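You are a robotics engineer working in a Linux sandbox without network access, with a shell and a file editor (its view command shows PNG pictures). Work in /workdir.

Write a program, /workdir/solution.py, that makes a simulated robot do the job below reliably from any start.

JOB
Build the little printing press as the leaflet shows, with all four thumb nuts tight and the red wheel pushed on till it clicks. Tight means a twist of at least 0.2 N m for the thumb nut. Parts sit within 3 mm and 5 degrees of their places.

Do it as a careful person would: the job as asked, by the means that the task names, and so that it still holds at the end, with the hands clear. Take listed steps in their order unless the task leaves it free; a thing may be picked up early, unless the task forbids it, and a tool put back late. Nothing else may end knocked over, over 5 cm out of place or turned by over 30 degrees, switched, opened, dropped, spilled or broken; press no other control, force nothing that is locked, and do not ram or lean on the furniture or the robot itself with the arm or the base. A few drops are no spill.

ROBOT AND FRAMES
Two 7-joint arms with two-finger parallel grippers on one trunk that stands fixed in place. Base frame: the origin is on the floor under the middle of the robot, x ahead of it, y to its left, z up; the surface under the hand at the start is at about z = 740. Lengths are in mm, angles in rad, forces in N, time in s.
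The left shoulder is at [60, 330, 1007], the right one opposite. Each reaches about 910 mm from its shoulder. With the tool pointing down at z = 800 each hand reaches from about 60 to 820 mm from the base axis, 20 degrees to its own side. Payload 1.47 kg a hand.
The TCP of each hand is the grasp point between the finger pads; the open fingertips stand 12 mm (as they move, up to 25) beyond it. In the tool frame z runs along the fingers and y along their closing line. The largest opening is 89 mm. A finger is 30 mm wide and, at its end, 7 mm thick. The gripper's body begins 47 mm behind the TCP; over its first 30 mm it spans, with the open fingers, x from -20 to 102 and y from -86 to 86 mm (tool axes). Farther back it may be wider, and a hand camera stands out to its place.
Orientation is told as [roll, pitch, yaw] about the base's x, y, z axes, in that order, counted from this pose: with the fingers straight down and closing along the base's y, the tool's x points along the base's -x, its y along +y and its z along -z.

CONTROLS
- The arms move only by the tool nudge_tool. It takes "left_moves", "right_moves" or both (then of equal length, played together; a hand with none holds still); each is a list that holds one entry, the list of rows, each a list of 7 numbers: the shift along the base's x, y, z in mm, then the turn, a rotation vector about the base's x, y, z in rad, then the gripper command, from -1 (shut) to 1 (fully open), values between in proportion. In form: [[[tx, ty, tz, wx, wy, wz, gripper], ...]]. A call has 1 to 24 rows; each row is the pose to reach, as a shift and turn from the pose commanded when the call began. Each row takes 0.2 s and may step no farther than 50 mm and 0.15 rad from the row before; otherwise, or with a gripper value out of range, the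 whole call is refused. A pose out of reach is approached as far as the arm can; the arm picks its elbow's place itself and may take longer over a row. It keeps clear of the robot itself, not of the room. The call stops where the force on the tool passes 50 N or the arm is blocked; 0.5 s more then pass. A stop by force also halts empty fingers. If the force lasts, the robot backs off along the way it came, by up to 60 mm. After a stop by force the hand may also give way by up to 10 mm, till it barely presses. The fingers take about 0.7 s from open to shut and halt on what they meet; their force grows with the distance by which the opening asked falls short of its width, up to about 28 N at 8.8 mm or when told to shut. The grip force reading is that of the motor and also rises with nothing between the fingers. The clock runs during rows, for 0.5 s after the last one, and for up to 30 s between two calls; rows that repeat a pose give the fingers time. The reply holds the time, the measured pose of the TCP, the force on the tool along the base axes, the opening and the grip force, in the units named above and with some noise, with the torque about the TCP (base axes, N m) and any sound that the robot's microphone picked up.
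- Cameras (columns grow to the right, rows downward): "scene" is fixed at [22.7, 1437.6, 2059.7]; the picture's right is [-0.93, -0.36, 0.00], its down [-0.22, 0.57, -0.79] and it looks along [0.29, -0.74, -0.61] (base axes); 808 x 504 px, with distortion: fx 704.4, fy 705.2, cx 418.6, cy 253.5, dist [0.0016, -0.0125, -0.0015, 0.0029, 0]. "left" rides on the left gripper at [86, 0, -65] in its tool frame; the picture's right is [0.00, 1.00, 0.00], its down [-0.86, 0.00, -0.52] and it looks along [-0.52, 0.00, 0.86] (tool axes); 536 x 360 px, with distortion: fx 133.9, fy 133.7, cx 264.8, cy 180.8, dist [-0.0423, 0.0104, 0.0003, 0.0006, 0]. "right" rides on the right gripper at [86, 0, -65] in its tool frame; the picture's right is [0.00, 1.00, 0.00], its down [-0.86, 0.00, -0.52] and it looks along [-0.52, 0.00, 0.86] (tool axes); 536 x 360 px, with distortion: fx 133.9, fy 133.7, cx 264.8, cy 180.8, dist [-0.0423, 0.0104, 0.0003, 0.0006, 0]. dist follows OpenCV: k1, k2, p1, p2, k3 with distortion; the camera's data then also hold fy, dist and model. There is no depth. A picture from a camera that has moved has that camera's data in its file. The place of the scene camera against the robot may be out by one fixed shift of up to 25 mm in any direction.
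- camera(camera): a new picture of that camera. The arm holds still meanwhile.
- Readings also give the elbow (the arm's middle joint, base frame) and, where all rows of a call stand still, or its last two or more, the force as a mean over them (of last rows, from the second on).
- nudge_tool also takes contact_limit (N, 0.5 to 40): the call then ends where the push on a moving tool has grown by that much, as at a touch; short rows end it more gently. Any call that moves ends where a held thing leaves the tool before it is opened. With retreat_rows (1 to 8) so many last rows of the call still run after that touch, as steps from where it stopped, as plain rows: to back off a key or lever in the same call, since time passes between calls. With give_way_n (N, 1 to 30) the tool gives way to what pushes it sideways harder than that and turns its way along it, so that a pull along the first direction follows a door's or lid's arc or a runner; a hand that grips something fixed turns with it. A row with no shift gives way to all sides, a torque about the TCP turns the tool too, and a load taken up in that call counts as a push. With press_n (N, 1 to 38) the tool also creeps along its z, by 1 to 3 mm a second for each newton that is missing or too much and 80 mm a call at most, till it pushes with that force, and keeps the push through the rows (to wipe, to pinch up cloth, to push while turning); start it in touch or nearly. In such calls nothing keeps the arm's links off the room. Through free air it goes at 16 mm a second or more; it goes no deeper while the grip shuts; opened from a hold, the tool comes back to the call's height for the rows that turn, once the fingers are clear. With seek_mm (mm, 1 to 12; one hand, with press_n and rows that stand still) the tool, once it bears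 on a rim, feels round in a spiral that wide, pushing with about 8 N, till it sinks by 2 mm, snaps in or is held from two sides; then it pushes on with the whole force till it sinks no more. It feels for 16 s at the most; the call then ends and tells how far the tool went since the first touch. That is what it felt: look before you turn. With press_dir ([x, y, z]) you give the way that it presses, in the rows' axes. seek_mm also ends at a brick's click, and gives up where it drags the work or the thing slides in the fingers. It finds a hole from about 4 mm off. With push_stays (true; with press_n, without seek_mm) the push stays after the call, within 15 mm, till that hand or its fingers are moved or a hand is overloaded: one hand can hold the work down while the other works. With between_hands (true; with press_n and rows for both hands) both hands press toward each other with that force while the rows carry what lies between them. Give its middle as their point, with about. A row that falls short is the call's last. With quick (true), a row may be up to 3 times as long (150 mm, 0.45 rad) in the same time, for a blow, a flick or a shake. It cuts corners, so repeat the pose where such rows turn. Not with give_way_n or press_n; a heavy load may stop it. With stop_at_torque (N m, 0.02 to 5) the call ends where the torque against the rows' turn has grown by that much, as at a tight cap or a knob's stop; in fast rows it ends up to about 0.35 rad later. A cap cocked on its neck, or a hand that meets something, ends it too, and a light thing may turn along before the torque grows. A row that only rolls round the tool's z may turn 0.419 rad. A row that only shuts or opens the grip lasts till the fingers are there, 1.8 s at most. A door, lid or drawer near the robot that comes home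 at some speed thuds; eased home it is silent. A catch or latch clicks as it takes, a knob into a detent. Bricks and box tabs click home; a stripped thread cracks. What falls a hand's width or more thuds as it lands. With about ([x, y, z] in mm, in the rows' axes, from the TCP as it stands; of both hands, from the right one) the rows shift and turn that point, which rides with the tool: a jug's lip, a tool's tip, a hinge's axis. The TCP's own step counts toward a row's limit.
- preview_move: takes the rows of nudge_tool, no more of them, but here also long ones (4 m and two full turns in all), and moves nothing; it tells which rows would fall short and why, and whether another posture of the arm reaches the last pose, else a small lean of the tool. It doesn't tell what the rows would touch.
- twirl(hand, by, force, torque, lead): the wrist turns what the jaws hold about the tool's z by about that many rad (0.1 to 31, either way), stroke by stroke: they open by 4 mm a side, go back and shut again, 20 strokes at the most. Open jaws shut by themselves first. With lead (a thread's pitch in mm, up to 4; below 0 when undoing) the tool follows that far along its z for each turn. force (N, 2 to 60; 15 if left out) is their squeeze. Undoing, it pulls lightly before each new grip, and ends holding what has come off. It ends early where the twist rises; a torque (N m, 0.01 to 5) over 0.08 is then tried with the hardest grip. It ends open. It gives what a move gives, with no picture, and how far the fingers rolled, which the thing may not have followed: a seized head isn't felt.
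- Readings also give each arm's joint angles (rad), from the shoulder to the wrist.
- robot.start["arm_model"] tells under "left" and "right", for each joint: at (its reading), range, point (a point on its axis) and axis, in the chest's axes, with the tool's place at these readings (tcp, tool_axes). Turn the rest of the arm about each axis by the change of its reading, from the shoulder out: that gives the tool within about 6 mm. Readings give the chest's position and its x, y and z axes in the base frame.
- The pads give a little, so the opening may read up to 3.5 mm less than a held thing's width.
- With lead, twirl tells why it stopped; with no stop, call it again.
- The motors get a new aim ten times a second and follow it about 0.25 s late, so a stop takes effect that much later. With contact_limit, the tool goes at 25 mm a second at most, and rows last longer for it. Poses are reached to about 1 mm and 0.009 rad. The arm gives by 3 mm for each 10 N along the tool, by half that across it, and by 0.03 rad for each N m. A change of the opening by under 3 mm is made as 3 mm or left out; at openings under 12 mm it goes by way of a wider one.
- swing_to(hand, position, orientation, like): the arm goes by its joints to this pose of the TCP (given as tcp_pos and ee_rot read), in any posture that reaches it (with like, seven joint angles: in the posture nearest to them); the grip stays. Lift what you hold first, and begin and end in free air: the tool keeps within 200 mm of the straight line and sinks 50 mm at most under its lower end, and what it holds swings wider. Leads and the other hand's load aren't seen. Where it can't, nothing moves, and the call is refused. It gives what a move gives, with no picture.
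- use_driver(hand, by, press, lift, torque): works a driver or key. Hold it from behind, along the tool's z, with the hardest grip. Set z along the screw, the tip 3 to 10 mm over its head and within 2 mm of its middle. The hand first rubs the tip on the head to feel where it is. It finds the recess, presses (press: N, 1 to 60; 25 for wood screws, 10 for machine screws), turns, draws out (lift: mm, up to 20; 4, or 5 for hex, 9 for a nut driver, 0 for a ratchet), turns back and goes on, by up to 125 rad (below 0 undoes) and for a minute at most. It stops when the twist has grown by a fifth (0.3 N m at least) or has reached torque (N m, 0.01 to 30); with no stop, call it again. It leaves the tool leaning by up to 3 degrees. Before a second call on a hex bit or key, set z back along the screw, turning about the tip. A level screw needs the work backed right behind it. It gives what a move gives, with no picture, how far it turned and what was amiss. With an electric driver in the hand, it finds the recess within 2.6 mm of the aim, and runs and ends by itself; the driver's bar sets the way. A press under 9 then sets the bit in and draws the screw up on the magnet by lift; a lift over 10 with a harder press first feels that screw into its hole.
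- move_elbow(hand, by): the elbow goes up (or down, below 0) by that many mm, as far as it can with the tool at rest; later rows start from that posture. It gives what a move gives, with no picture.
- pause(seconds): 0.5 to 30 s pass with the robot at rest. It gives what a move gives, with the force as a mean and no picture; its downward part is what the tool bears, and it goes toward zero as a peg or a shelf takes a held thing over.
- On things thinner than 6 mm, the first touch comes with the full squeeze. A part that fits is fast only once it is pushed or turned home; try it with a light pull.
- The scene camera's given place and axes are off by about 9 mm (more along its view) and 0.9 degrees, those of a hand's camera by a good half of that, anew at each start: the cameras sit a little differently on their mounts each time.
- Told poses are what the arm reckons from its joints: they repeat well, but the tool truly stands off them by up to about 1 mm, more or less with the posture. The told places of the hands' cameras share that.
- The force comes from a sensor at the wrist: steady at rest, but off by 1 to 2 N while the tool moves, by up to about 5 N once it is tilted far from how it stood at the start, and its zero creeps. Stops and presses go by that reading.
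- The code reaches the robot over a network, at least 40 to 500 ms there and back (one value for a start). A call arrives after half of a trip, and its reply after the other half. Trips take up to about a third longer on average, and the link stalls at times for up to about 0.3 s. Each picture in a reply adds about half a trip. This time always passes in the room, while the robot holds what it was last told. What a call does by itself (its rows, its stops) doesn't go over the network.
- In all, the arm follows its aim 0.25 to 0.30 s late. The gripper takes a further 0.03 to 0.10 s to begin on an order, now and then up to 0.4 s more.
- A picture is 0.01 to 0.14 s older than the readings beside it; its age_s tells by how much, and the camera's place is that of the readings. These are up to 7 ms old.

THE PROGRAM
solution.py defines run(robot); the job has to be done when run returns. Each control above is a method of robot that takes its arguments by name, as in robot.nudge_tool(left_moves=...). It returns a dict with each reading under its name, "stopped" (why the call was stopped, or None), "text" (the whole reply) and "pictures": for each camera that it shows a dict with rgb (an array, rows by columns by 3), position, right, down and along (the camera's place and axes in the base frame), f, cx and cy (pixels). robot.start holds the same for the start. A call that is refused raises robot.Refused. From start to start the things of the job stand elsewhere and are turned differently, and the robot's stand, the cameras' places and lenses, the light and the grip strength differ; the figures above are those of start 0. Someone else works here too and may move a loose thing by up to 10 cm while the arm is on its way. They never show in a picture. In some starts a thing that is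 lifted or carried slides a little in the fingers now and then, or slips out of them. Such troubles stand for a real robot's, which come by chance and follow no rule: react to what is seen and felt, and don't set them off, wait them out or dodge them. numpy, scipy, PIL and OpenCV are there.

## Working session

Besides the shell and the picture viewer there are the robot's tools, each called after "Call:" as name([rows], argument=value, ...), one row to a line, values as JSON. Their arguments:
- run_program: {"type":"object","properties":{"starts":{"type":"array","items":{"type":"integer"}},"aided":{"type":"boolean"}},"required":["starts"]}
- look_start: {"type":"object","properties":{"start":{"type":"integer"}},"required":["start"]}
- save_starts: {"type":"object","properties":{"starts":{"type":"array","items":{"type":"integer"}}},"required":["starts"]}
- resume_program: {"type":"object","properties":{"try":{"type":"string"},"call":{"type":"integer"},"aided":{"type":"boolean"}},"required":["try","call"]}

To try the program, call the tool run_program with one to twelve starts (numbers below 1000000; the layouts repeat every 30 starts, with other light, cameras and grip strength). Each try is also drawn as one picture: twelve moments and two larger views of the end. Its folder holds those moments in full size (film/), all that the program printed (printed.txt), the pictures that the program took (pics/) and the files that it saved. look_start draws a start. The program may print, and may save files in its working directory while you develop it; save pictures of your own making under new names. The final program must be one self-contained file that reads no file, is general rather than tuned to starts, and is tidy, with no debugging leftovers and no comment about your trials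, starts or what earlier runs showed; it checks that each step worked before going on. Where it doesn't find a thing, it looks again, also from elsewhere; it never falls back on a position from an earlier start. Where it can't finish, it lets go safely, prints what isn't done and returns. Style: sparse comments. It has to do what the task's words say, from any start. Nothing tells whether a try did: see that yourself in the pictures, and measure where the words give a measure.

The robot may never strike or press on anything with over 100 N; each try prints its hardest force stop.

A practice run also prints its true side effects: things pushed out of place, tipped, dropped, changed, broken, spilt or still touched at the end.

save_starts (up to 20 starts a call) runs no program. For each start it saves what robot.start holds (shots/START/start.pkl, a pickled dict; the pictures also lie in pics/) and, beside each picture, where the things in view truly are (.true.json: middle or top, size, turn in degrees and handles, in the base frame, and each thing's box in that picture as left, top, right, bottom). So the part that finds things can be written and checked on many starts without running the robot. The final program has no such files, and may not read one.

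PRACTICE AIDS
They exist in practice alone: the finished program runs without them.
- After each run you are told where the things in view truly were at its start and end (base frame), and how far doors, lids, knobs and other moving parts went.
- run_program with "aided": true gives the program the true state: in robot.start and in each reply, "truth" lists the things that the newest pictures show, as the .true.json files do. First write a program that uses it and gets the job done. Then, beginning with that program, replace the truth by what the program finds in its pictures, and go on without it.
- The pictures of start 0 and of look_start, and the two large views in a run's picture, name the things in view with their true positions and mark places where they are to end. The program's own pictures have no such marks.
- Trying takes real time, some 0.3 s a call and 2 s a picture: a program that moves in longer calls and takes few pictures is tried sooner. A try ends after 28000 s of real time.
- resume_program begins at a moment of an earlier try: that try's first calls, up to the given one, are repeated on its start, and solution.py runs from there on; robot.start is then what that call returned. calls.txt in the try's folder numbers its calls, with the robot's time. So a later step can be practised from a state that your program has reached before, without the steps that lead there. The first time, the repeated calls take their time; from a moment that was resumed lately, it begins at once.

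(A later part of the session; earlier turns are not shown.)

Call:
run_program(starts=[1098,1100,1118,1126,1129,1137,1143,1084,1111,1114], aided=true)

```text
start 1098: the program ran to its end; ended at 3009 s after 1146 calls; force stops 0; side effects: none; picture: runs/046_start1098/film.png
truly, at the start (base frame, mm): bronze bearing middle [606.0, -217.0, 750.0], turned -6.0 degrees; white bearing middle [454.0, -167.0, 753.0], turned 45.0 degrees; black bridge middle [793.0, -91.0, 753.0], turned -34.0 degrees; bronze bearing middle [506.0, -374.0, 750.0], turned 140.0 degrees; white bearing middle [485.0, -243.0, 753.0], turned 58.0 degrees; black bridge middle [471.0, -82.0, 753.0], turned 123.0 degrees; drive roller middle [662.0, 198.0, 766.0], turned -91.0 degrees; dark top roller middle [677.0, 273.0, 768.0], turned -91.0 degrees; orange guide roller middle [679.0, 340.0, 757.0], turned -91.0 degrees; orange guide roller middle [680.0, 390.0, 757.0], turned -91.0 degrees; brown press bed middle [750.0, -342.0, 767.0], turned 73.0 degrees; thumb nut middle [769.0, -3.0, 747.0], turned 40.0 degrees; thumb nut middle [464.0, 96.0, 747.0], turned -120.0 degrees; thumb nut middle [504.0, 417.0, 747.0], turned -116.0 degrees; red hand wheel middle [804.0, 208.0, 798.0], turned -90.0 degrees; roller rest middle [678.0, 288.0, 748.0], turned -91.0 degrees
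truly, at the end (base frame, mm): bronze bearing middle [590.0, 0.0, 801.0], turned 90.0 degrees; white bearing middle [710.0, 0.0, 853.0], turned 90.0 degrees; black bridge middle [591.0, -1.0, 881.0], turned -90.0 degrees; white bearing middle [590.0, 0.0, 853.0], turned -90.0 degrees; black bridge middle [713.0, 3.0, 894.0], turned -89.0 degrees; drive roller middle [636.0, 0.0, 804.0], turned -90.0 degrees; dark top roller middle [650.0, 0.0, 848.0], turned 90.0 degrees; orange guide roller middle [649.0, 80.0, 813.0], turned -90.0 degrees; orange guide roller middle [650.0, -80.0, 813.0], turned 90.0 degrees; brown press bed middle [651.0, 0.0, 833.0], turned 90.0 degrees; thumb nut middle [370.0, -120.0, 747.0], turned -123.0 degrees; thumb nut middle [464.0, 96.0, 747.0], turned -120.0 degrees; thumb nut middle [370.0, 30.0, 747.0], turned 9.0 degrees; thumb nut middle [710.0, 42.0, 889.0], turned 116.0 degrees; red hand wheel middle [804.0, 208.0, 798.0], turned -90.0 degrees

start 1100: the program ran to its end; ended at 4386 s after 1995 calls; force stops 0; side effects: none; picture: runs/046_start1100/film.png
truly, at the start (base frame, mm): bronze bearing middle [531.0, -24.0, 750.0], turned 171.0 degrees; white bearing middle [594.0, -368.0, 753.0], turned -91.0 degrees; black bridge middle [687.0, -560.0, 753.0], turned 103.0 degrees; bronze bearing middle [467.0, -221.0, 750.0], turned -16.0 degrees; white bearing middle [516.0, -169.0, 753.0], turned 87.0 degrees; black bridge middle [364.0, -340.0, 753.0], turned 117.0 degrees; drive roller middle [681.0, 105.0, 766.0], turned -92.0 degrees; dark top roller middle [697.0, 180.0, 768.0], turned -92.0 degrees; orange guide roller middle [699.0, 247.0, 757.0], turned -92.0 degrees; orange guide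 roller middle [701.0, 297.0, 757.0], turned -92.0 degrees; brown press bed middle [735.0, -350.0, 767.0], turned -84.0 degrees; thumb nut middle [431.0, -6.0, 747.0], turned -131.0 degrees; thumb nut middle [539.0, 107.0, 747.0], turned -92.0 degrees; thumb nut middle [526.0, -67.0, 747.0], turned -7.0 degrees; thumb nut middle [480.0, -10.0, 747.0], turned -174.0 degrees; red hand wheel middle [817.0, 52.0, 798.0], turned -102.0 degrees
truly, at the end (base frame, mm): bronze bearing middle [590.0, -100.0, 801.0], turned -90.0 degrees; white bearing middle [594.0, -368.0, 753.0], turned -91.0 degrees; black bridge middle [687.0, -560.0, 753.0], turned 103.0 degrees; bronze bearing middle [710.0, -100.0, 801.0], turned -90.0 degrees; white bearing middle [516.0, -169.0, 753.0], turned 87.0 degrees; black bridge middle [364.0, -340.0, 753.0], turned 117.0 degrees; drive roller middle [637.0, -101.0, 804.0], turned -90.0 degrees; dark top roller middle [697.0, 181.0, 768.0], turned -92.0 degrees; orange guide roller middle [647.0, -31.0, 799.0], turned 141.0 degrees; orange guide roller middle [650.0, -20.0, 815.0], turned 90.0 degrees; brown press bed middle [735.0, -350.0, 767.0], turned -84.0 degrees; thumb nut middle [431.0, -6.0, 747.0], turned -131.0 degrees; thumb nut middle [539.0, 107.0, 747.0], turned -92.0 degrees; thumb nut middle [526.0, -67.0, 747.0], turned -7.0 degrees; thumb nut middle [480.0, -10.0, 747.0], turned -174.0 degrees; red hand wheel middle [817.0, 52.0, 798.0], turned -102.0 degrees
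Not finished: no guide roller can be taken.
Not done: guide roller 2, bed 1, top roller 1, white bearing 1, white bearing 2, bridge 1, bridge 2, thumb nut 1, thumb nut 2, thumb nut 3, thumb nut 4, wheel 1

start 1118: the program ran to its end; ended at 1184 s after 480 calls; force stops 0; side effects: none; picture: runs/046_start1118/film.png
truly, at the start (base frame, mm): bronze bearing middle [606.0, -368.0, 750.0], turned -107.0 degrees; white bearing middle [426.0, -305.0, 753.0], turned -125.0 degrees; black bridge middle [502.0, -524.0, 753.0], turned 148.0 degrees; bronze bearing middle [491.0, -87.0, 750.0], turned -137.0 degrees; white bearing middle [551.0, -607.0, 753.0], turned -58.0 degrees; black bridge middle [638.0, -594.0, 753.0], turned 80.0 degrees; drive roller middle [654.0, 96.0, 766.0], turned -101.0 degrees; dark top roller middle [682.0, 167.0, 768.0], turned -101.0 degrees; orange guide roller middle [695.0, 232.0, 757.0], turned -101.0 degrees; orange guide roller middle [704.0, 282.0, 757.0], turned -101.0 degrees; brown press bed middle [728.0, -390.0, 767.0], turned -84.0 degrees; thumb nut middle [416.0, 42.0, 747.0], turned 10.0 degrees; thumb nut middle [878.0, 169.0, 747.0], turned -93.0 degrees; thumb nut middle [539.0, -21.0, 747.0], turned -6.0 degrees; thumb nut middle [566.0, 198.0, 747.0], turned 117.0 degrees; red hand wheel middle [795.0, 7.0, 798.0], turned -89.0 degrees
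truly, at the end (base frame, mm): bronze bearing middle [590.0, -150.0, 801.0], turned -90.0 degrees; black bridge middle [590.0, -150.0, 881.0], turned -90.0 degrees; white bearing middle [590.0, -150.0, 853.0], turned -90.0 degrees; black bridge middle [710.0, -150.0, 881.0], turned 90.0 degrees; drive roller middle [637.0, -149.0, 804.0], turned 90.0 degrees; dark top roller middle [651.0, -150.0, 848.0], turned 90.0 degrees; orange guide roller middle [650.0, -70.0, 813.0], turned 90.0 degrees; orange guide roller middle [650.0, -229.0, 813.0], turned 90.0 degrees; brown press bed middle [651.0, -149.0, 833.0], turned -90.0 degrees; thumb nut middle [416.0, 42.0, 747.0], turned 10.0 degrees; thumb nut middle [878.0, 169.0, 747.0], turned -93.0 degrees; thumb nut middle [539.0, -21.0, 747.0], turned -6.0 degrees; thumb nut middle [710.0, -108.0, 889.0], turned 118.0 degrees; red hand wheel middle [795.0, 7.0, 798.0], turned -89.0 degrees

start 1126: the program ran to its end; ended at 1202 s after 509 calls; force stops 0; side effects: none; picture: runs/046_start1126/film.png
truly, at the start (base frame, mm): bronze bearing middle [623.0, -98.0, 750.0], turned 58.0 degrees; white bearing middle [483.0, -164.0, 753.0], turned -9.0 degrees; black bridge middle [480.0, -31.0, 753.0], turned -164.0 degrees; bronze bearing middle [489.0, -224.0, 750.0], turned 157.0 degrees; white bearing middle [595.0, -191.0, 753.0], turned -112.0 degrees; black bridge middle [560.0, -378.0, 753.0], turned 68.0 degrees; drive roller middle [654.0, 287.0, 766.0], turned -73.0 degrees; dark top roller middle [646.0, 363.0, 768.0], turned -73.0 degrees; orange guide roller middle [626.0, 427.0, 757.0], turned -73.0 degrees; orange guide roller middle [612.0, 475.0, 757.0], turned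 -73.0 degrees; brown press bed middle [736.0, -225.0, 763.0], turned -77.0 degrees; thumb nut middle [508.0, 106.0, 747.0], turned -112.0 degrees; thumb nut middle [791.0, 120.0, 747.0], turned 158.0 degrees; thumb nut middle [760.0, 504.0, 747.0], turned 115.0 degrees; thumb nut middle [511.0, 413.0, 747.0], turned 61.0 degrees; red hand wheel middle [794.0, 252.0, 798.0], turned -110.0 degrees
truly, at the end (base frame, mm): bronze bearing middle [590.0, 101.0, 801.0], turned 90.0 degrees; white bearing middle [590.0, 101.0, 853.0], turned 90.0 degrees; black bridge middle [602.0, 170.0, 878.0], turned -110.0 degrees; white bearing middle [710.0, 101.0, 853.0], turned -90.0 degrees; black bridge middle [710.0, 101.0, 881.0], turned -90.0 degrees; drive roller middle [636.0, 101.0, 804.0], turned -90.0 degrees; dark top roller middle [651.0, 101.0, 848.0], turned -90.0 degrees; orange guide roller middle [650.0, 20.0, 813.0], turned -90.0 degrees; orange guide roller middle [649.0, 180.0, 813.0], turned -90.0 degrees; brown press bed middle [650.0, 101.0, 833.0], turned 90.0 degrees; thumb nut middle [508.0, 106.0, 747.0], turned -112.0 degrees; thumb nut middle [370.0, 40.0, 747.0], turned -146.0 degrees; thumb nut middle [760.0, 504.0, 747.0], turned 115.0 degrees; thumb nut middle [511.0, 413.0, 747.0], turned 61.0 degrees; red hand wheel middle [794.0, 252.0, 798.0], turned -110.0 degrees; roller rest middle [641.0, 377.0, 748.0], turned -73.0 degrees
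Not finished: no bridge was found.
Not done: bridge 2, thumb nut 1, thumb nut 2, thumb nut 3, thumb nut 4, wheel 1

start 1129: the program ran to its end; ended at 953 s after 430 calls; force stops 0; side effects: none; picture: runs/046_start1129/film.png
truly, at the start (base frame, mm): bronze bearing middle [533.0, -229.0, 750.0], turned 31.0 degrees; white bearing middle [583.0, -161.0, 753.0], turned 17.0 degrees; black bridge middle [530.0, -65.0, 753.0], turned 81.0 degrees; bronze bearing middle [632.0, -233.0, 750.0], turned 59.0 degrees; white bearing middle [550.0, -488.0, 753.0], turned -8.0 degrees; black bridge middle [510.0, -378.0, 753.0], turned 56.0 degrees; drive roller middle [629.0, 169.0, 766.0], turned -94.0 degrees; dark top roller middle [649.0, 242.0, 768.0], turned -94.0 degrees; orange guide roller middle [654.0, 309.0, 757.0], turned -94.0 degrees; orange guide roller middle [658.0, 359.0, 757.0], turned -94.0 degrees; brown press bed middle [785.0, -346.0, 767.0], turned -88.0 degrees; thumb nut middle [495.0, 262.0, 747.0], turned 34.0 degrees; thumb nut middle [565.0, 42.0, 747.0], turned -21.0 degrees; thumb nut middle [777.0, 316.0, 747.0], turned 127.0 degrees; thumb nut middle [544.0, 289.0, 747.0], turned -20.0 degrees; red hand wheel middle [812.0, 54.0, 798.0], turned -87.0 degrees
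truly, at the end (base frame, mm): bronze bearing middle [640.0, -50.0, 801.0], turned 90.0 degrees; white bearing middle [760.0, -50.0, 853.0], turned 90.0 degrees; black bridge middle [760.0, -49.0, 881.0], turned -90.0 degrees; bronze bearing middle [760.0, -50.0, 801.0], turned 90.0 degrees; white bearing middle [640.0, -50.0, 853.0], turned 90.0 degrees; black bridge middle [640.0, -49.0, 881.0], turned -90.0 degrees; drive roller middle [686.0, -50.0, 804.0], turned -90.0 degrees; dark top roller middle [701.0, -50.0, 848.0], turned 90.0 degrees; orange guide roller middle [700.0, 30.0, 813.0], turned 90.0 degrees; orange guide roller middle [699.0, -130.0, 813.0], turned 90.0 degrees; brown press bed middle [700.0, -51.0, 833.0], turned -90.0 degrees; thumb nut middle [451.0, -28.0, 752.0], turned -26.0 degrees; thumb nut middle [565.0, 42.0, 747.0], turned -21.0 degrees; thumb nut middle [777.0, 316.0, 747.0], turned 127.0 degrees; thumb nut middle [760.0, -8.0, 889.0], turned -166.0 degrees; red hand wheel middle [812.0, 54.0, 798.0], turned -87.0 degrees

start 1137: the program ran to its end; ended at 2608 s after 1035 calls; force stops 0; side effects: none; picture: runs/046_start1137/film.png
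truly, at the start (base frame, mm): bronze bearing middle [535.0, -93.0, 750.0], turned 49.0 degrees; white bearing middle [460.0, -436.0, 753.0], turned 123.0 degrees; black bridge middle [459.0, -15.0, 753.0], turned -150.0 degrees; bronze bearing middle [622.0, -288.0, 750.0], turned 117.0 degrees; white bearing middle [725.0, -286.0, 753.0], turned 133.0 degrees; black bridge middle [444.0, -277.0, 753.0], turned 11.0 degrees; drive roller middle [616.0, 148.0, 766.0], turned -116.0 degrees; dark top roller middle [662.0, 210.0, 768.0], turned -116.0 degrees; orange guide roller middle [691.0, 270.0, 757.0], turned -116.0 degrees; orange guide roller middle [713.0, 315.0, 757.0], turned -116.0 degrees; brown press bed middle [729.0, -450.0, 767.0], turned -46.0 degrees; thumb nut middle [469.0, -114.0, 747.0], turned -43.0 degrees; thumb nut middle [412.0, -133.0, 747.0], turned -112.0 degrees; thumb nut middle [554.0, 53.0, 747.0], turned 0.0 degrees; thumb nut middle [541.0, 257.0, 747.0], turned 105.0 degrees; red hand wheel middle [765.0, 11.0, 798.0], turned -79.0 degrees
truly, at the end (base frame, mm): bronze bearing middle [590.0, -100.0, 801.0], turned 90.0 degrees; white bearing middle [460.0, -436.0, 753.0], turned 123.0 degrees; black bridge middle [459.0, -15.0, 753.0], turned -150.0 degrees; bronze bearing middle [710.0, -100.0, 801.0], turned 90.0 degrees; white bearing middle [725.0, -286.0, 753.0], turned 133.0 degrees; black bridge middle [444.0, -277.0, 753.0], turned 11.0 degrees; drive roller middle [637.0, -100.0, 804.0], turned 96.0 degrees; dark top roller middle [662.0, 210.0, 768.0], turned -116.0 degrees; orange guide roller middle [651.0, -20.0, 813.0], turned 90.0 degrees; orange guide roller middle [624.0, -61.0, 814.0], turned -50.0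 degrees; brown press bed middle [729.0, -450.0, 767.0], turned -46.0 degrees; thumb nut middle [469.0, -114.0, 747.0], turned -43.0 degrees; thumb nut middle [412.0, -133.0, 747.0], turned -112.0 degrees; thumb nut middle [554.0, 53.0, 747.0], turned 0.0 degrees; thumb nut middle [541.0, 257.0, 747.0], turned 105.0 degrees; red hand wheel middle [765.0, 11.0, 798.0], turned -79.0 degrees
Not finished: no guide roller can be taken.
Not done: guide roller 2, bed 1, top roller 1, white bearing 1, white bearing 2, bridge 1, bridge 2, thumb nut 1, thumb nut 2, thumb nut 3, thumb nut 4, wheel 1

start 1143: the program ran to its end; ended at 2469 s after 1090 calls; force stops 0; side effects: none; picture: runs/046_start1143/film.png
truly, at the start (base frame, mm): bronze bearing middle [542.0, -218.0, 750.0], turned -16.0 degrees; white bearing middle [533.0, -322.0, 753.0], turned 101.0 degrees; black bridge middle [459.0, -202.0, 753.0], turned 136.0 degrees; bronze bearing middle [400.0, -35.0, 750.0], turned 135.0 degrees; white bearing middle [345.0, -299.0, 753.0], turned 137.0 degrees; black bridge middle [537.0, -475.0, 753.0], turned -96.0 degrees; drive roller middle [653.0, 111.0, 766.0], turned -96.0 degrees; dark top roller middle [675.0, 185.0, 768.0], turned -96.0 degrees; orange guide roller middle [682.0, 251.0, 757.0], turned -96.0 degrees; orange guide roller middle [687.0, 301.0, 757.0], turned -96.0 degrees; brown press bed middle [692.0, -329.0, 765.0], turned -168.0 degrees; thumb nut middle [786.0, -109.0, 747.0], turned 160.0 degrees; thumb nut middle [484.0, 28.0, 747.0], turned 85.0 degrees; thumb nut middle [449.0, -114.0, 747.0], turned 141.0 degrees; thumb nut middle [475.0, 109.0, 747.0], turned 60.0 degrees; red hand wheel middle [813.0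, 112.0, 798.0], turned -72.0 degrees
truly, at the end (base frame, mm): bronze bearing middle [590.0, -100.0, 801.0], turned -90.0 degrees; white bearing middle [533.0, -322.0, 753.0], turned 101.0 degrees; black bridge middle [459.0, -202.0, 753.0], turned 136.0 degrees; bronze bearing middle [710.0, -100.0, 801.0], turned -90.0 degrees; white bearing middle [345.0, -299.0, 753.0], turned 137.0 degrees; black bridge middle [537.0, -475.0, 753.0], turned -96.0 degrees; drive roller middle [636.0, -100.0, 804.0], turned -90.0 degrees; dark top roller middle [675.0, 185.0, 768.0], turned -96.0 degrees; orange guide roller middle [616.0, -59.0, 814.0], turned -177.0 degrees; orange guide roller middle [649.0, -19.0, 814.0], turned 90.0 degrees; brown press bed middle [692.0, -329.0, 765.0], turned -168.0 degrees; thumb nut middle [370.0, 81.0, 747.0], turned -48.0 degrees; thumb nut middle [484.0, 28.0, 747.0], turned 85.0 degrees; thumb nut middle [449.0, -114.0, 747.0], turned 141.0 degrees; thumb nut middle [475.0, 109.0, 747.0], turned 60.0 degrees; red hand wheel middle [813.0, 112.0, 798.0], turned -72.0 degrees
Not finished: no guide roller can be taken.
Not done: guide roller 2, bed 1, top roller 1, white bearing 1, white bearing 2, bridge 1, bridge 2, thumb nut 1, thumb nut 2, thumb nut 3, thumb nut 4, wheel 1

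start 1084: the program ran to its end; ended at 1343 s after 561 calls; force stops 0; side effects: none; picture: runs/046_start1084/film.png
truly, at the start (base frame, mm): bronze bearing middle [414.0, -6.0, 750.0], turned -87.0 degrees; black bridge middle [432.0, -318.0, 753.0], turned 94.0 degrees; bronze bearing middle [460.0, -34.0, 750.0], turned -63.0 degrees; white bearing middle [539.0, -257.0, 753.0], turned -122.0 degrees; black bridge middle [591.0, -201.0, 753.0], turned -92.0 degrees; drive roller middle [646.0, 185.0, 766.0], turned -75.0 degrees; dark top roller middle [640.0, 262.0, 768.0], turned -75.0 degrees; orange guide roller middle [622.0, 326.0, 757.0], turned -75.0 degrees; orange guide roller middle [609.0, 374.0, 757.0], turned -75.0 degrees; brown press bed middle [728.0, -261.0, 767.0], turned -89.0 degrees; thumb nut middle [783.0, 424.0, 747.0], turned 155.0 degrees; thumb nut middle [519.0, 55.0, 747.0], turned -87.0 degrees; thumb nut middle [502.0, 248.0, 747.0], turned 60.0 degrees; thumb nut middle [446.0, 199.0, 747.0], turned 48.0 degrees; red hand wheel middle [794.0, 80.0, 798.0], turned -93.0 degrees; roller rest middle [636.0, 276.0, 748.0], turned -75.0 degrees
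truly, at the end (base frame, mm): bronze bearing middle [590.0, 0.0, 801.0], turned -90.0 degrees; white bearing middle [590.0, 0.0, 853.0], turned -90.0 degrees; black bridge middle [711.0, 1.0, 881.0], turned -90.0 degrees; bronze bearing middle [710.0, 0.0, 801.0], turned 90.0 degrees; white bearing middle [710.0, 0.0, 853.0], turned -90.0 degrees; black bridge middle [591.0, 1.0, 881.0], turned -90.0 degrees; drive roller middle [636.0, 0.0, 804.0], turned -90.0 degrees; dark top roller middle [651.0, 0.0, 848.0], turned -90.0 degrees; orange guide roller middle [650.0, -80.0, 813.0], turned 90.0 degrees; orange guide roller middle [650.0, 80.0, 813.0], turned -90.0 degrees; brown press bed middle [651.0, 2.0, 833.0], turned -90.0 degrees; thumb nut middle [783.0, 424.0, 747.0], turned 155.0 degrees; thumb nut middle [519.0, 55.0, 747.0], turned -87.0 degrees; thumb nut middle [502.0, 248.0, 747.0], turned 60.0 degrees; thumb nut middle [710.0, 42.0, 889.0], turned 98.0 degrees; red hand wheel middle [794.0, 80.0, 798.0], turned -93.0 degrees

start 1111: the program ran to its end; ended at 963 s after 411 calls; force stops 0; side effects: none; picture: runs/046_start1111/film.png
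truly, at the start (base frame, mm): bronze bearing middle [447.0, -208.0, 750.0], turned 69.0 degrees; white bearing middle [791.0, -156.0, 753.0], turned -148.0 degrees; black bridge middle [392.0, -324.0, 753.0], turned -103.0 degrees; bronze bearing middle [765.0, -335.0, 750.0], turned 96.0 degrees; white bearing middle [517.0, -457.0, 753.0], turned -74.0 degrees; black bridge middle [436.0, -523.0, 753.0], turned -34.0 degrees; drive roller middle [645.0, 53.0, 766.0], turned -97.0 degrees; dark top roller middle [669.0, 126.0, 768.0], turned -97.0 degrees; orange guide roller middle [677.0, 192.0, 757.0], turned -97.0 degrees; orange guide roller middle [684.0, 242.0, 757.0], turned -97.0 degrees; brown press bed middle [747.0, -503.0, 767.0], turned -82.0 degrees; thumb nut middle [518.0, -133.0, 747.0], turned -49.0 degrees; thumb nut middle [408.0, 107.0, 747.0], turned 10.0 degrees; thumb nut middle [466.0, 255.0, 747.0], turned -16.0 degrees; red hand wheel middle [805.0, 56.0, 798.0], turned -67.0 degrees
truly, at the end (base frame, mm): black bridge middle [710.0, -149.0, 881.0], turned -89.0 degrees; bronze bearing middle [590.0, -150.0, 801.0], turned 90.0 degrees; white bearing middle [590.0, -150.0, 853.0], turned -90.0 degrees; black bridge middle [591.0, -151.0, 881.0], turned -90.0 degrees; drive roller middle [637.0, -150.0, 804.0], turned -90.0 degrees; dark top roller middle [651.0, -150.0, 848.0], turned -90.0 degrees; orange guide roller middle [707.0, 85.0, 757.0], turned 91.0 degrees; orange guide roller middle [650.0, -229.0, 813.0], turned 90.0 degrees; brown press bed middle [651.0, -149.0, 833.0], turned -90.0 degrees; thumb nut middle [369.0, -120.0, 747.0], turned 169.0 degrees; thumb nut middle [518.0, -133.0, 747.0], turned -49.0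 degrees; thumb nut middle [560.0, -193.0, 747.0], turned -75.0 degrees; thumb nut middle [710.0, -108.0, 889.0], turned -84.0 degrees; red hand wheel middle [805.0, 56.0, 798.0], turned -67.0 degrees; bed rest middle [696.0, -484.0, 748.0], turned -60.0 degrees

start 1114: the program ran to its end; ended at 1173 s after 481 calls; force stops 0; side effects: none; picture: runs/046_start1114/film.png
truly, at the start (base frame, mm): bronze bearing middle [414.0, -6.0, 750.0], turned -87.0 degrees; black bridge middle [432.0, -318.0, 753.0], turned 94.0 degrees; bronze bearing middle [460.0, -34.0, 750.0], turned -63.0 degrees; white bearing middle [539.0, -257.0, 753.0], turned -122.0 degrees; black bridge middle [591.0, -201.0, 753.0], turned -92.0 degrees; drive roller middle [646.0, 185.0, 766.0], turned -75.0 degrees; dark top roller middle [640.0, 262.0, 768.0], turned -75.0 degrees; orange guide roller middle [622.0, 326.0, 757.0], turned -75.0 degrees; orange guide roller middle [609.0, 374.0, 757.0], turned -75.0 degrees; brown press bed middle [728.0, -261.0, 767.0], turned -89.0 degrees; thumb nut middle [783.0, 424.0, 747.0], turned 155.0 degrees; thumb nut middle [519.0, 55.0, 747.0], turned -87.0 degrees; thumb nut middle [502.0, 248.0, 747.0], turned 60.0 degrees; thumb nut middle [446.0, 199.0, 747.0], turned 48.0 degrees; red hand wheel middle [794.0, 80.0, 798.0], turned -93.0 degrees; roller rest middle [636.0, 276.0, 748.0], turned -75.0 degrees
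truly, at the end (base frame, mm): bronze bearing middle [590.0, 0.0, 801.0], turned -90.0 degrees; white bearing middle [590.0, 1.0, 853.0], turned 90.0 degrees; black bridge middle [656.0, -66.0, 851.0], turned 117.0 degrees; white bearing middle [710.0, 1.0, 853.0], turned 90.0 degrees; black bridge middle [709.0, 1.0, 881.0], turned 90.0 degrees; drive roller middle [636.0, 0.0, 804.0], turned -90.0 degrees; dark top roller middle [651.0, 1.0, 848.0], turned 90.0 degrees; orange guide roller middle [649.0, -80.0, 813.0], turned 90.0 degrees; orange guide roller middle [650.0, 80.0, 813.0], turned -90.0 degrees; brown press bed middle [650.0, 0.0, 833.0], turned -90.0 degrees; thumb nut middle [783.0, 424.0, 747.0], turned 155.0 degrees; thumb nut middle [519.0, 55.0, 747.0], turned -87.0 degrees; thumb nut middle [502.0, 248.0, 747.0], turned 60.0 degrees; thumb nut middle [446.0, 199.0, 747.0], turned 48.0 degrees; red hand wheel middle [794.0, 80.0, 798.0], turned -93.0 degrees; roller rest middle [636.0, 276.0, 748.0], turned -75.0 degrees
Not finished: no bridge was found.
Not done: bridge 2, thumb nut 1, thumb nut 2, thumb nut 3, thumb nut 4, wheel 1
```

```bash
cd /workdir/dev; f(){ awk -v a=$2 -v b=$3 '$1>=a && $1<=b' ../runs/046_start$1/log.txt | grep -v "creep\|frame \[\|swing" | cut -c1-210; }; grep -n "DROP\|TRUE" ../runs/046_start1111/log.txt | cut -c1-150;  f 1111 120 200 | head -50; echo; grep  "DROP\|TRUE\|!!" ../runs/046_start1098/log.txt | cut -c1-150 | head -60
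```

```text
76: 145    353 DROP guide roller@[635. -56. 916.]
81: 154    368 TRUE [([678.0, 194.0, 757.0], 90), ([612.0, -50.0, 789.0], 90)]
205: 350    808 DROP bridge@[ 699. -218.  921.]
209: 357    820 TRUE [([710.0, -149.0, 881.0], 0), ([696.0, -237.0, 841.0], 0)]
228: 386    906 DROP thumb nut@[ 540. -168.  917.]
232: 394    921 TRUE [([369.0, -120.0, 747.0], 0), ([518.0, -133.0, 747.0], 0), ([560.0, -193.0, 747.0], 180), ([466.0, 255.0, 747.0], 0)]
 122    293     examine 0.35 [ 0.2  0.5 -0.5 -0.  -0.  -0.3] truth-est [-0.4 -0.1  0.6]
 125    303     held gap 36.0 truth-est [-0.4 -0.1 28.6]
 125    303   set_in <right drive roller@[645.  54. 765.] w36 gap60 d0 [  6.  -1. 172.]->[   0.   -0. -180.]> 0
 128    310     load 0.69 [ 0.  -0.  -0.2  0.  -0.4  0.1] truth-est [-0.5  0.2  0.4]
 135    325 gauge [ 0.6  0.3 -0.1] 0.46 1.8 truth-est [ 0.8 -0.4  0. ]
 135    325 take <left guide roller@[684. 243. 757.] w18 gap42 d42 [  0.   0. 173.]->[  0.   0. 173.]>
 139    335   examine 0.49 [ 0.4 -0.4  0.2  0.   0.  -0.2] truth-est [-0.7 -0.2 -0.5]
 142    344   held gap 17.8 truth-est [-1.7  0.8 27.5]
 145    353 DROP guide roller@[635. -56. 916.]
 145    353 forget guide roller@[635. -56. 916.]
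 145    353 search_near [635. -56.]
 154    368   near [635. -56.] ['guide roller@[613. -49. 787.] lie21 truth-est [-0.5 -0.7  2.2]'] missing []
 154    368 TRUE [([678.0, 194.0, 757.0], 90), ([612.0, -50.0, 789.0], 90)]
 154    368 mount guide roller 0
 154    368   take <left guide roller@[678. 194. 757.] w18 gap42 d0 [  0.  -0. 172.]->[-6. -0.  0.]>
 157    379     examine 0.37 [-0.8 -0.1 -0.2 -0.  -0.   0.1] truth-est [0.4 0.4 0.2]
 160    388     held gap 17.8 truth-est [ 0.4 -0.6 28.2]
 160    388   set_in <left guide roller@[678. 194. 757.] w18 gap42 d0 [ -0.  -0. 172.]->[-6. -0.  0.]> 0
 164    399     load 0.6 [-0.4  0.4  0.1 -0.  -0.5  0.1] truth-est [-0.8 -0.   0.7]
 172    415 gauge [ 0.5 -0.2 -1.8] 0.71 2.7 truth-est [-0.4 -0.4 -0. ]
 172    415 mount guide roller 1
 172    415   shift
 172    415     take <left guide roller@[613. -49. 787.] w18 gap28 d0 [  2.  -2. 119.]->[  0.   0. 173.]>
 174    423       examine 0.44 [-0.2 -1.1  0.8  0.1  0.  -0.5] truth-est [-0.3  0.4  1.3]
 177    432       held gap 17.8 truth-est [ 0.7  0.4 29.3]
 177    432     set_down left 0.0
 180    438       load 0.66 [ 0.6 -0.1 -0.9 -0.   0.2 -0.1] truth-est [-0.8  0.6  0.7]
 184    446   take <left guide roller@[684. 243. 757.] w18 gap42 d0 [ -1.  -5. 172.]->[ -30.   -5. -179.]>
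 187    449     examine 0.42 [-0.2 -0.6 -0.1 -0.   0.  -0. ] truth-est [-0.1  0.7  0.1]
 190    458     held gap 17.8 truth-est [-0.1 -0.3 28.1]
 190    458   set_in <left guide roller@[684. 242. 757.] w18 gap42 d0 [ -1.  -5. 172.]->[ -30.   -5. -179.]> 1
 194    467     load 0.6 [ 0.2  0.6 -0.1 -0.  -0.9  0.1] truth-est [-0.   0.1  0.5]
 200    478 gauge [-0.1  0.1 -0.3] 0.62 2.5 truth-est [-0.5 -0.4  0. ]
 200    478 mount bed 0
 200    478   take <right bed@[ 747. -503.  766.] w12 gap36 d0 [  -0.    0. -172.]->[   0.   -0. -180.]>

 206    534 DROP guide roller@[643.  45. 912.]
 215    549 TRUE [([679.0, 340.0, 757.0], 90), ([624.0, 101.0, 789.0], 90)]
 309    773 DROP white bearing@[672. -11. 913.]
 316    784 TRUE [([454.0, -167.0, 753.0], 0), ([669.0, -85.0, 843.0], 90)]
 446   1089 DROP bridge@[652. -23. 921.]
 453   1100 TRUE [([659.0, -59.0, 858.0], 28), ([710.0, 0.0, 881.0], 0)]
 517   1291       !! Trouble the arm was stopped on its way
 532   1316   !! Trouble no bridge can be taken
 538   1338   !! Trouble no bridge can be taken
 544   1361   !! Trouble no bridge can be taken
 661   1674   !! Trouble no bridge can be taken
 669   1699   !! Trouble no bridge can be taken
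 675   1722   !! Trouble no bridge can be taken
 793   2036   !! Trouble no bridge can be taken
 801   2065   !! Trouble no bridge can be taken
 807   2088   !! Trouble no bridge can be taken
 925   2403   !! Trouble no bridge can be taken
 933   2430   !! Trouble no bridge can be taken
 939   2453   !! Trouble no bridge can be taken
1118   2936 DROP thumb nut@[669.  52. 917.]
1125   2948 TRUE [([370.0, -120.0, 747.0], 0), ([464.0, 96.0, 747.0], 0), ([370.0, 30.0, 747.0], 0), ([669.0, 52.0, 836.0], 0)]
```

```bash
cd /workdir/dev; ls; wc -l src/*.py; ls ../runs | tail -15; cat s.sh; cat build.py; cat xlog.py
```

```text
b1.py
b2.py
base.py
base_truth.pkl
build.py
bundle.py
cal.pkl
cal2_0.pkl
cal2_1.pkl
col.pkl
dv.py
e1.py
ed.py
feat.pkl
find0.pkl
find1.pkl
fitdev.py
frame0.pkl
frames_coarse.pkl
geo.py
lab0.pkl
lab1.pkl
labs
m_frame.py
m_frames.py
m_grip.py
m_parts.py
m_wheel.py
mont.py
o0.txt
o1.txt
s.sh
shots.py
sim.py
src
src_old1
src_old2
src_old3
src_old4
src_old5
src_old6
src_old7
src_old8
src_old9
state_239.pkl
sub.py
summ.py
t1.py
t2.py
t3.py
t4.py
t5.py
t_1.py
t_10.py
t_11.py
t_17.py
t_2.py
t_3.py
t_4.py
t_5.py
t_6.py
t_7.py
t_8.py
t_9.py
t_a.py
t_b1.py
t_b10.py
t_b11.py
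t_b12.py
t_b2.py
t_b3.py
t_b4.py
t_b5.py
t_b6.py
t_b7.py
t_b8.py
t_b9.py
t_c1.py
t_c10.py
t_c11.py
t_c12.py
t_c13.py
t_c14.py
t_c2.py
t_c3.py
t_c4.py
t_c5.py
t_c6.py
t_c7.py
t_c8.py
t_c9.py
t_cal.py
t_cal2.py
t_chain.py
t_clear.py
t_col.py
t_d.py
t_dbg.py
t_drop.py
t_feas.py
t_feas2.py
t_feat.py
t_feat2.py
t_find.py
t_find2.py
t_fl.py
t_fl2.py
t_fl3.py
t_fr.py
t_g.py
t_hid.py
t_ik.py
t_l.py
t_lab.py
t_lab2.py
t_lay.py
t_leaf.py
t_leaf2.py
t_leaf3.py
t_leaf4.py
t_leaf5.py
t_leaf6.py
t_map.py
t_mark.py
t_model.py
t_n2.py
t_near.py
t_p.py
t_plan.py
t_plot.py
t_r.py
t_rest.py
t_rk.py
t_s.py
t_sl.py
t_sl2.py
t_sup.py
t_v.py
t_w.py
t_why.py
t_x.py
t_y.py
t_z.py
tipped.pkl
train.py
train2.py
truthworld.py
u1.py
u2.py
u3.py
v1.py
v2.py
v3.py
x1.py
x2.py
x3.py
x4.py
x5.py
x6.py
x7.py
x_drop.py
x_prec.py
x_survey.py
x_survey2.py
xlib.py
xlog.py
xres.py
    83 src/a_math.py
    86 src/b_solid.py
   198 src/c_parts.py
   238 src/d_arm.py
    28 src/e0_colours.py
   223 src/e_eye.py
   256 src/f_find.py
   152 src/g_plan.py
   222 src/h_rig.py
   701 src/i_job.py
  2187 total
045_start1122
045_start1126
045_start1129
045_start1137
045_start1143
046_start1084
046_start1098
046_start1100
046_start1111
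046_start1114
046_start1118
046_start1126
046_start1129
046_start1137
046_start1143
python summ.py $1 | grep -v truth-est | grep -E "^==|!!|stops|force on|drag|tighten calls|Error" | sed 's/Trouble the //; s/mount //' | cut -c1-110 | awk '/^==/{n=0} n++<12'
import sys,glob
parts=[f for f in sorted(glob.glob('/workdir/dev/src/*.py'))]
extra=sys.argv[1:]
txt=''.join(open(f).read() for f in parts)+''.join('\n\n'+open('/workdir/dev/'+f).read() for f in extra)
open('/workdir/solution.py','w').write(txt)
compile(txt,'solution.py','exec'); print(len(txt.splitlines()),'lines')
import pickle, time, traceback
np.set_printoptions(suppress=True,linewidth=200,precision=2)
NAMES={'bronze bearing':'bronze bearing','drive roller':'drive roller','orange guide roller':'guide roller','brown press bed':'bed','dark top roller':'top roller','white bearing':'white bearing','black bridge':'bridge','thumb nut':'thumb nut','red hand wheel':'wheel'}
LOGF=open('log.txt','a'); X=dict(calls=0,rig=None,depth=0,tag='')
def log(*a):
    r=X['rig']; print(f"{X['calls']:4d} {r.reading['time_s'] if r else 0:6.0f} "+'  '*X['depth']+' '.join(str(x) for x in a),file=LOGF,flush=True)
def dd(A,B): return np.r_[A[:3,3]-B[:3,3],np.degrees(rotvec(A[:3,:3]@B[:3,:3].T))].round(1)
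def true_err(thing,T=None):
    c=[t for t in X['rig'].reading.get('truth',[]) if NAMES.get(t['name'])==thing.kind.name]
    if not c: return ''
    T=thing.T if T is None else T
    P=apply(T,thing.solid.corners); m=(P.min(0)+P.max(0))/2 if thing.kind is not DRIVE else apply(T,thing.solid.middle)
    t=min(c,key=lambda t:np.linalg.norm(t['centre']-m)); return f"truth-est {(t['centre']-m).round(1)}"
def show(a):
    if isinstance(a,Thing): return f"{a.kind.name}@{a.middle.round()}"
    if isinstance(a,Kind): return a.name
    if isinstance(a,Arm): return a.hand
    if isinstance(a,np.ndarray) and a.shape==(2,): return str(a.round())
    if isinstance(a,Plan):
        lean=lambda T:np.degrees(stance(T)[3:]).round()
        return f"<{a.arm.hand} {show(a.thing)} w{a.width} gap{a.gap:.0f} d{a.drop:.0f} {lean(a.thing.T@a.turn@a.hold)}->{lean(a.goal@a.hold)}>"
    if isinstance(a,(int,float,str)): return str(round(a,2) if isinstance(a,float) else a)
    return ''
def wrapm(cls,name,after=None,quiet=False):
    f=getattr(cls,name)
    def g(self,*a,**k):
        if name=='search' and not any(map(self.missing,a[0])): return True
        if not quiet: log(name,*filter(None,map(show,a))); X['depth']+=1
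        old=X['tag']; X['tag']=name if not quiet else old
        try:
            r=f(self,*a,**k)
            if after: after(self,r,*a)
            return r
        except (Trouble,Stuck) as e:
            if not getattr(e,'told',0): log('!!',type(e).__name__,e); e.told=1
            raise
        finally:
            X['tag']=old
            if not quiet: X['depth']-=1
    setattr(cls,name,g)
_call=Rig.call
def call(self,name,**k):
    X['rig']=self; X['calls']+=1
    r=_call(self,name,**k)
    st=r.get('stopped')
    if st and not('contact_limit' in k or 'stop_at_torque' in k) or 'out of reach' in r['text'] or r.get('heard'):
        log('..',name,'stop=',st,'heard=',r.get('heard'),'REACH' if 'out of reach' in r['text'] else '',[(a.hand,a.T[:3,3].round(),a.force.round()) for a in self.arms if a is self.busy])
    if name=='swing_to': log('swing',k['hand'])
    if X['tag']=='tighten' and name=='nudge_tool' and self.busy:
        a=self.busy; n=min((t for t in self.things if t.kind is NUT),key=lambda t:np.linalg.norm(t.middle-a.T[:3,3]))
        X.setdefault('tw',[]).append(('S' if st else 's' if 'stop_at_torque' in k else '')+'%.2f'%(a.get('ft_torque')[2]+np.cross(a.T[:3,3]-n.T[:3,3],a.force)[2]/1000))
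    return r
Rig.call=call
_look=Rig.look
def look(self,arm):
    v=_look(self,arm); d=dict(self.reading); d.update(mount=arm.mount,leaflet=self.leaflet,F=self.F,things=[(t.kind.name,t.T,t.seat) for t in self.things],load=(arm.load.kind.name,arm.load.hold,arm.load.width) if arm.load else None)
    d['index']=self.loose(arm.load.kind).index(arm.load) if arm.load and arm.load.seat is None else 0
    d['pictures']={arm.hand:d['pictures'][arm.hand]}
    pickle.dump(d,open(f"shot_{X['calls']:04d}_{arm.hand}_{X['tag']}.pkl",'wb')); return v
Rig.look=look
def save_state(self):
    pickle.dump(dict(reading={k:v for k,v in self.reading.items() if k!='pictures'},F=self.F,leaflet=self.leaflet,mounts=[a.mount for a in self.arms],asked=[a.asked for a in self.arms],busy=self.busy and self.busy.hand,things=[(t.kind.name,t.T,t.seat) for t in self.things],rests=[([k.name for k in KINDS if k.rest is S][0],T) for S,T in self.rests],slots=[(k.name,T) for k,T in self.slots],open=[(k.name,s) for k,s in self.open],model=self.robot.start['arm_model'] if 'arm_model' in self.robot.start else None),open(f"state_{X['calls']:04d}.pkl",'wb'))
_persist=Builder.persist
def persist(self,step,*a):
    if self.F is not None and not any(arm.load for arm in self.arms): save_state(self)
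    return _persist(self,step,*a)
Builder.persist=persist
wrapm(Rig,'survey',lambda s,r:log('F',s.F[:3,3],round(np.degrees(heading(s.F)),2),s.leaflet[:2,3],len(s.things),'things',[k.name for k in KINDS if len(s.loose(k))<len(k.seats)]))
wrapm(Rig,'search',lambda s,r,*a:log('searched',r)); wrapm(Rig,'forget')
def lie(t): return round(float(np.degrees(np.arccos(np.clip(t.T[2,2],-1,1)))))
wrapm(Rig,'search_near',lambda s,r,p:log('near',p.round(),[f"{show(t)} lie{lie(t)} {true_err(t)}" for t in s.things if t.seat is None and np.linalg.norm(t.middle[:2]-p)<120],'missing',[k.name for k in KINDS if s.missing(k)]))
wrapm(Builder,'slide',lambda s,r,t,*a:log('slid',dd(t.T,s.F)[:3],true_err(t))); wrapm(Builder,'rake'); wrapm(Builder,'drag'); wrapm(Builder,'plan_drag',lambda s,r,t:log('drag plan',r[0] and show(r[0]),r[1]),True); wrapm(Builder,'put_back'); wrapm(Builder,'confirm',None,True); wrapm(Builder,'make_room'); wrapm(Builder,'roll_out',lambda s,r,t:r and log('rolled out'),True)
wrapm(Builder,'mount'); wrapm(Builder,'shift'); wrapm(Builder,'set_down'); wrapm(Builder,'set_in'); wrapm(Builder,'centre_bed',lambda s,r:log('bed',dd(s.seated(BED,0).T,s.seat_pose(BED,0)),true_err(s.seated(BED,0))))
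wrapm(Builder,'take',lambda s,r,p,*a:log('held gap',p.arm.gap,true_err(p.thing)))
wrapm(Builder,'push_home',lambda s,r,t:log('pushed'))
wrapm(Builder,'tighten',lambda s,r,t:log('tight',*X.pop('tw')))
wrapm(Builder,'plan_stroke',lambda s,r,t:log('stroke',r[0].hand,len(r[1]),np.degrees(stance(r[1][0])[3:]).round()),True)
wrapm(Builder,'plan_push',lambda s,r,t,*p:log('push',r[0].hand,np.degrees(stance(r[1])[3:]).round()),True)
wrapm(Builder,'gauge',lambda s,r,t,*a:log('gauge',r[0].round(1),round(r[1],2),np.round(r[2],1),true_err(t)),True)
wrapm(Builder,'recover',None,True)
_sl=Builder.sight_load
def sight_load(self,arm,view):
    h=arm.load.hold; r=_sl(self,arm,view); log('load',round(r,2),dd(arm.load.hold,h),true_err(arm.load)); return r
Builder.sight_load=sight_load
wrapm(Builder,'sight_frame',lambda s,r,v:log('frame',dd(r,s.F)[:3]),True)
_sg=Builder.sight_loose
def sight_loose(self,thing,view,*a):
    T=thing.T; _sg(self,thing,view,*a); log('examine',round(max(X['find'][-2:]),2),dd(thing.T,T),true_err(thing))
Builder.sight_loose=sight_loose
_fi=Find.__init__
def fi(self,*a,**k):
    _fi(self,*a,**k); X['find']=X.get('find',[])[-3:]+[self.mark]
Find.__init__=fi
_creep=Arm.creep
def creep(self,*goals,**k):
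    goal=goals[-1]; f=self.force; r=_creep(self,*goals,**k); log('creep',dd(self.T,goal)[:3],(self.force-f).round(1),'STOP' if self.rig.reading['stopped'] else ''); return r
Arm.creep=creep
_run=run
def run(robot):
    t0=time.process_time()
    try: _run(robot)
    except Exception: log(traceback.format_exc()); raise
    log('end; cpu',round(time.process_time()-t0),'MB',__import__('resource').getrusage(0).ru_maxrss//1000)
```

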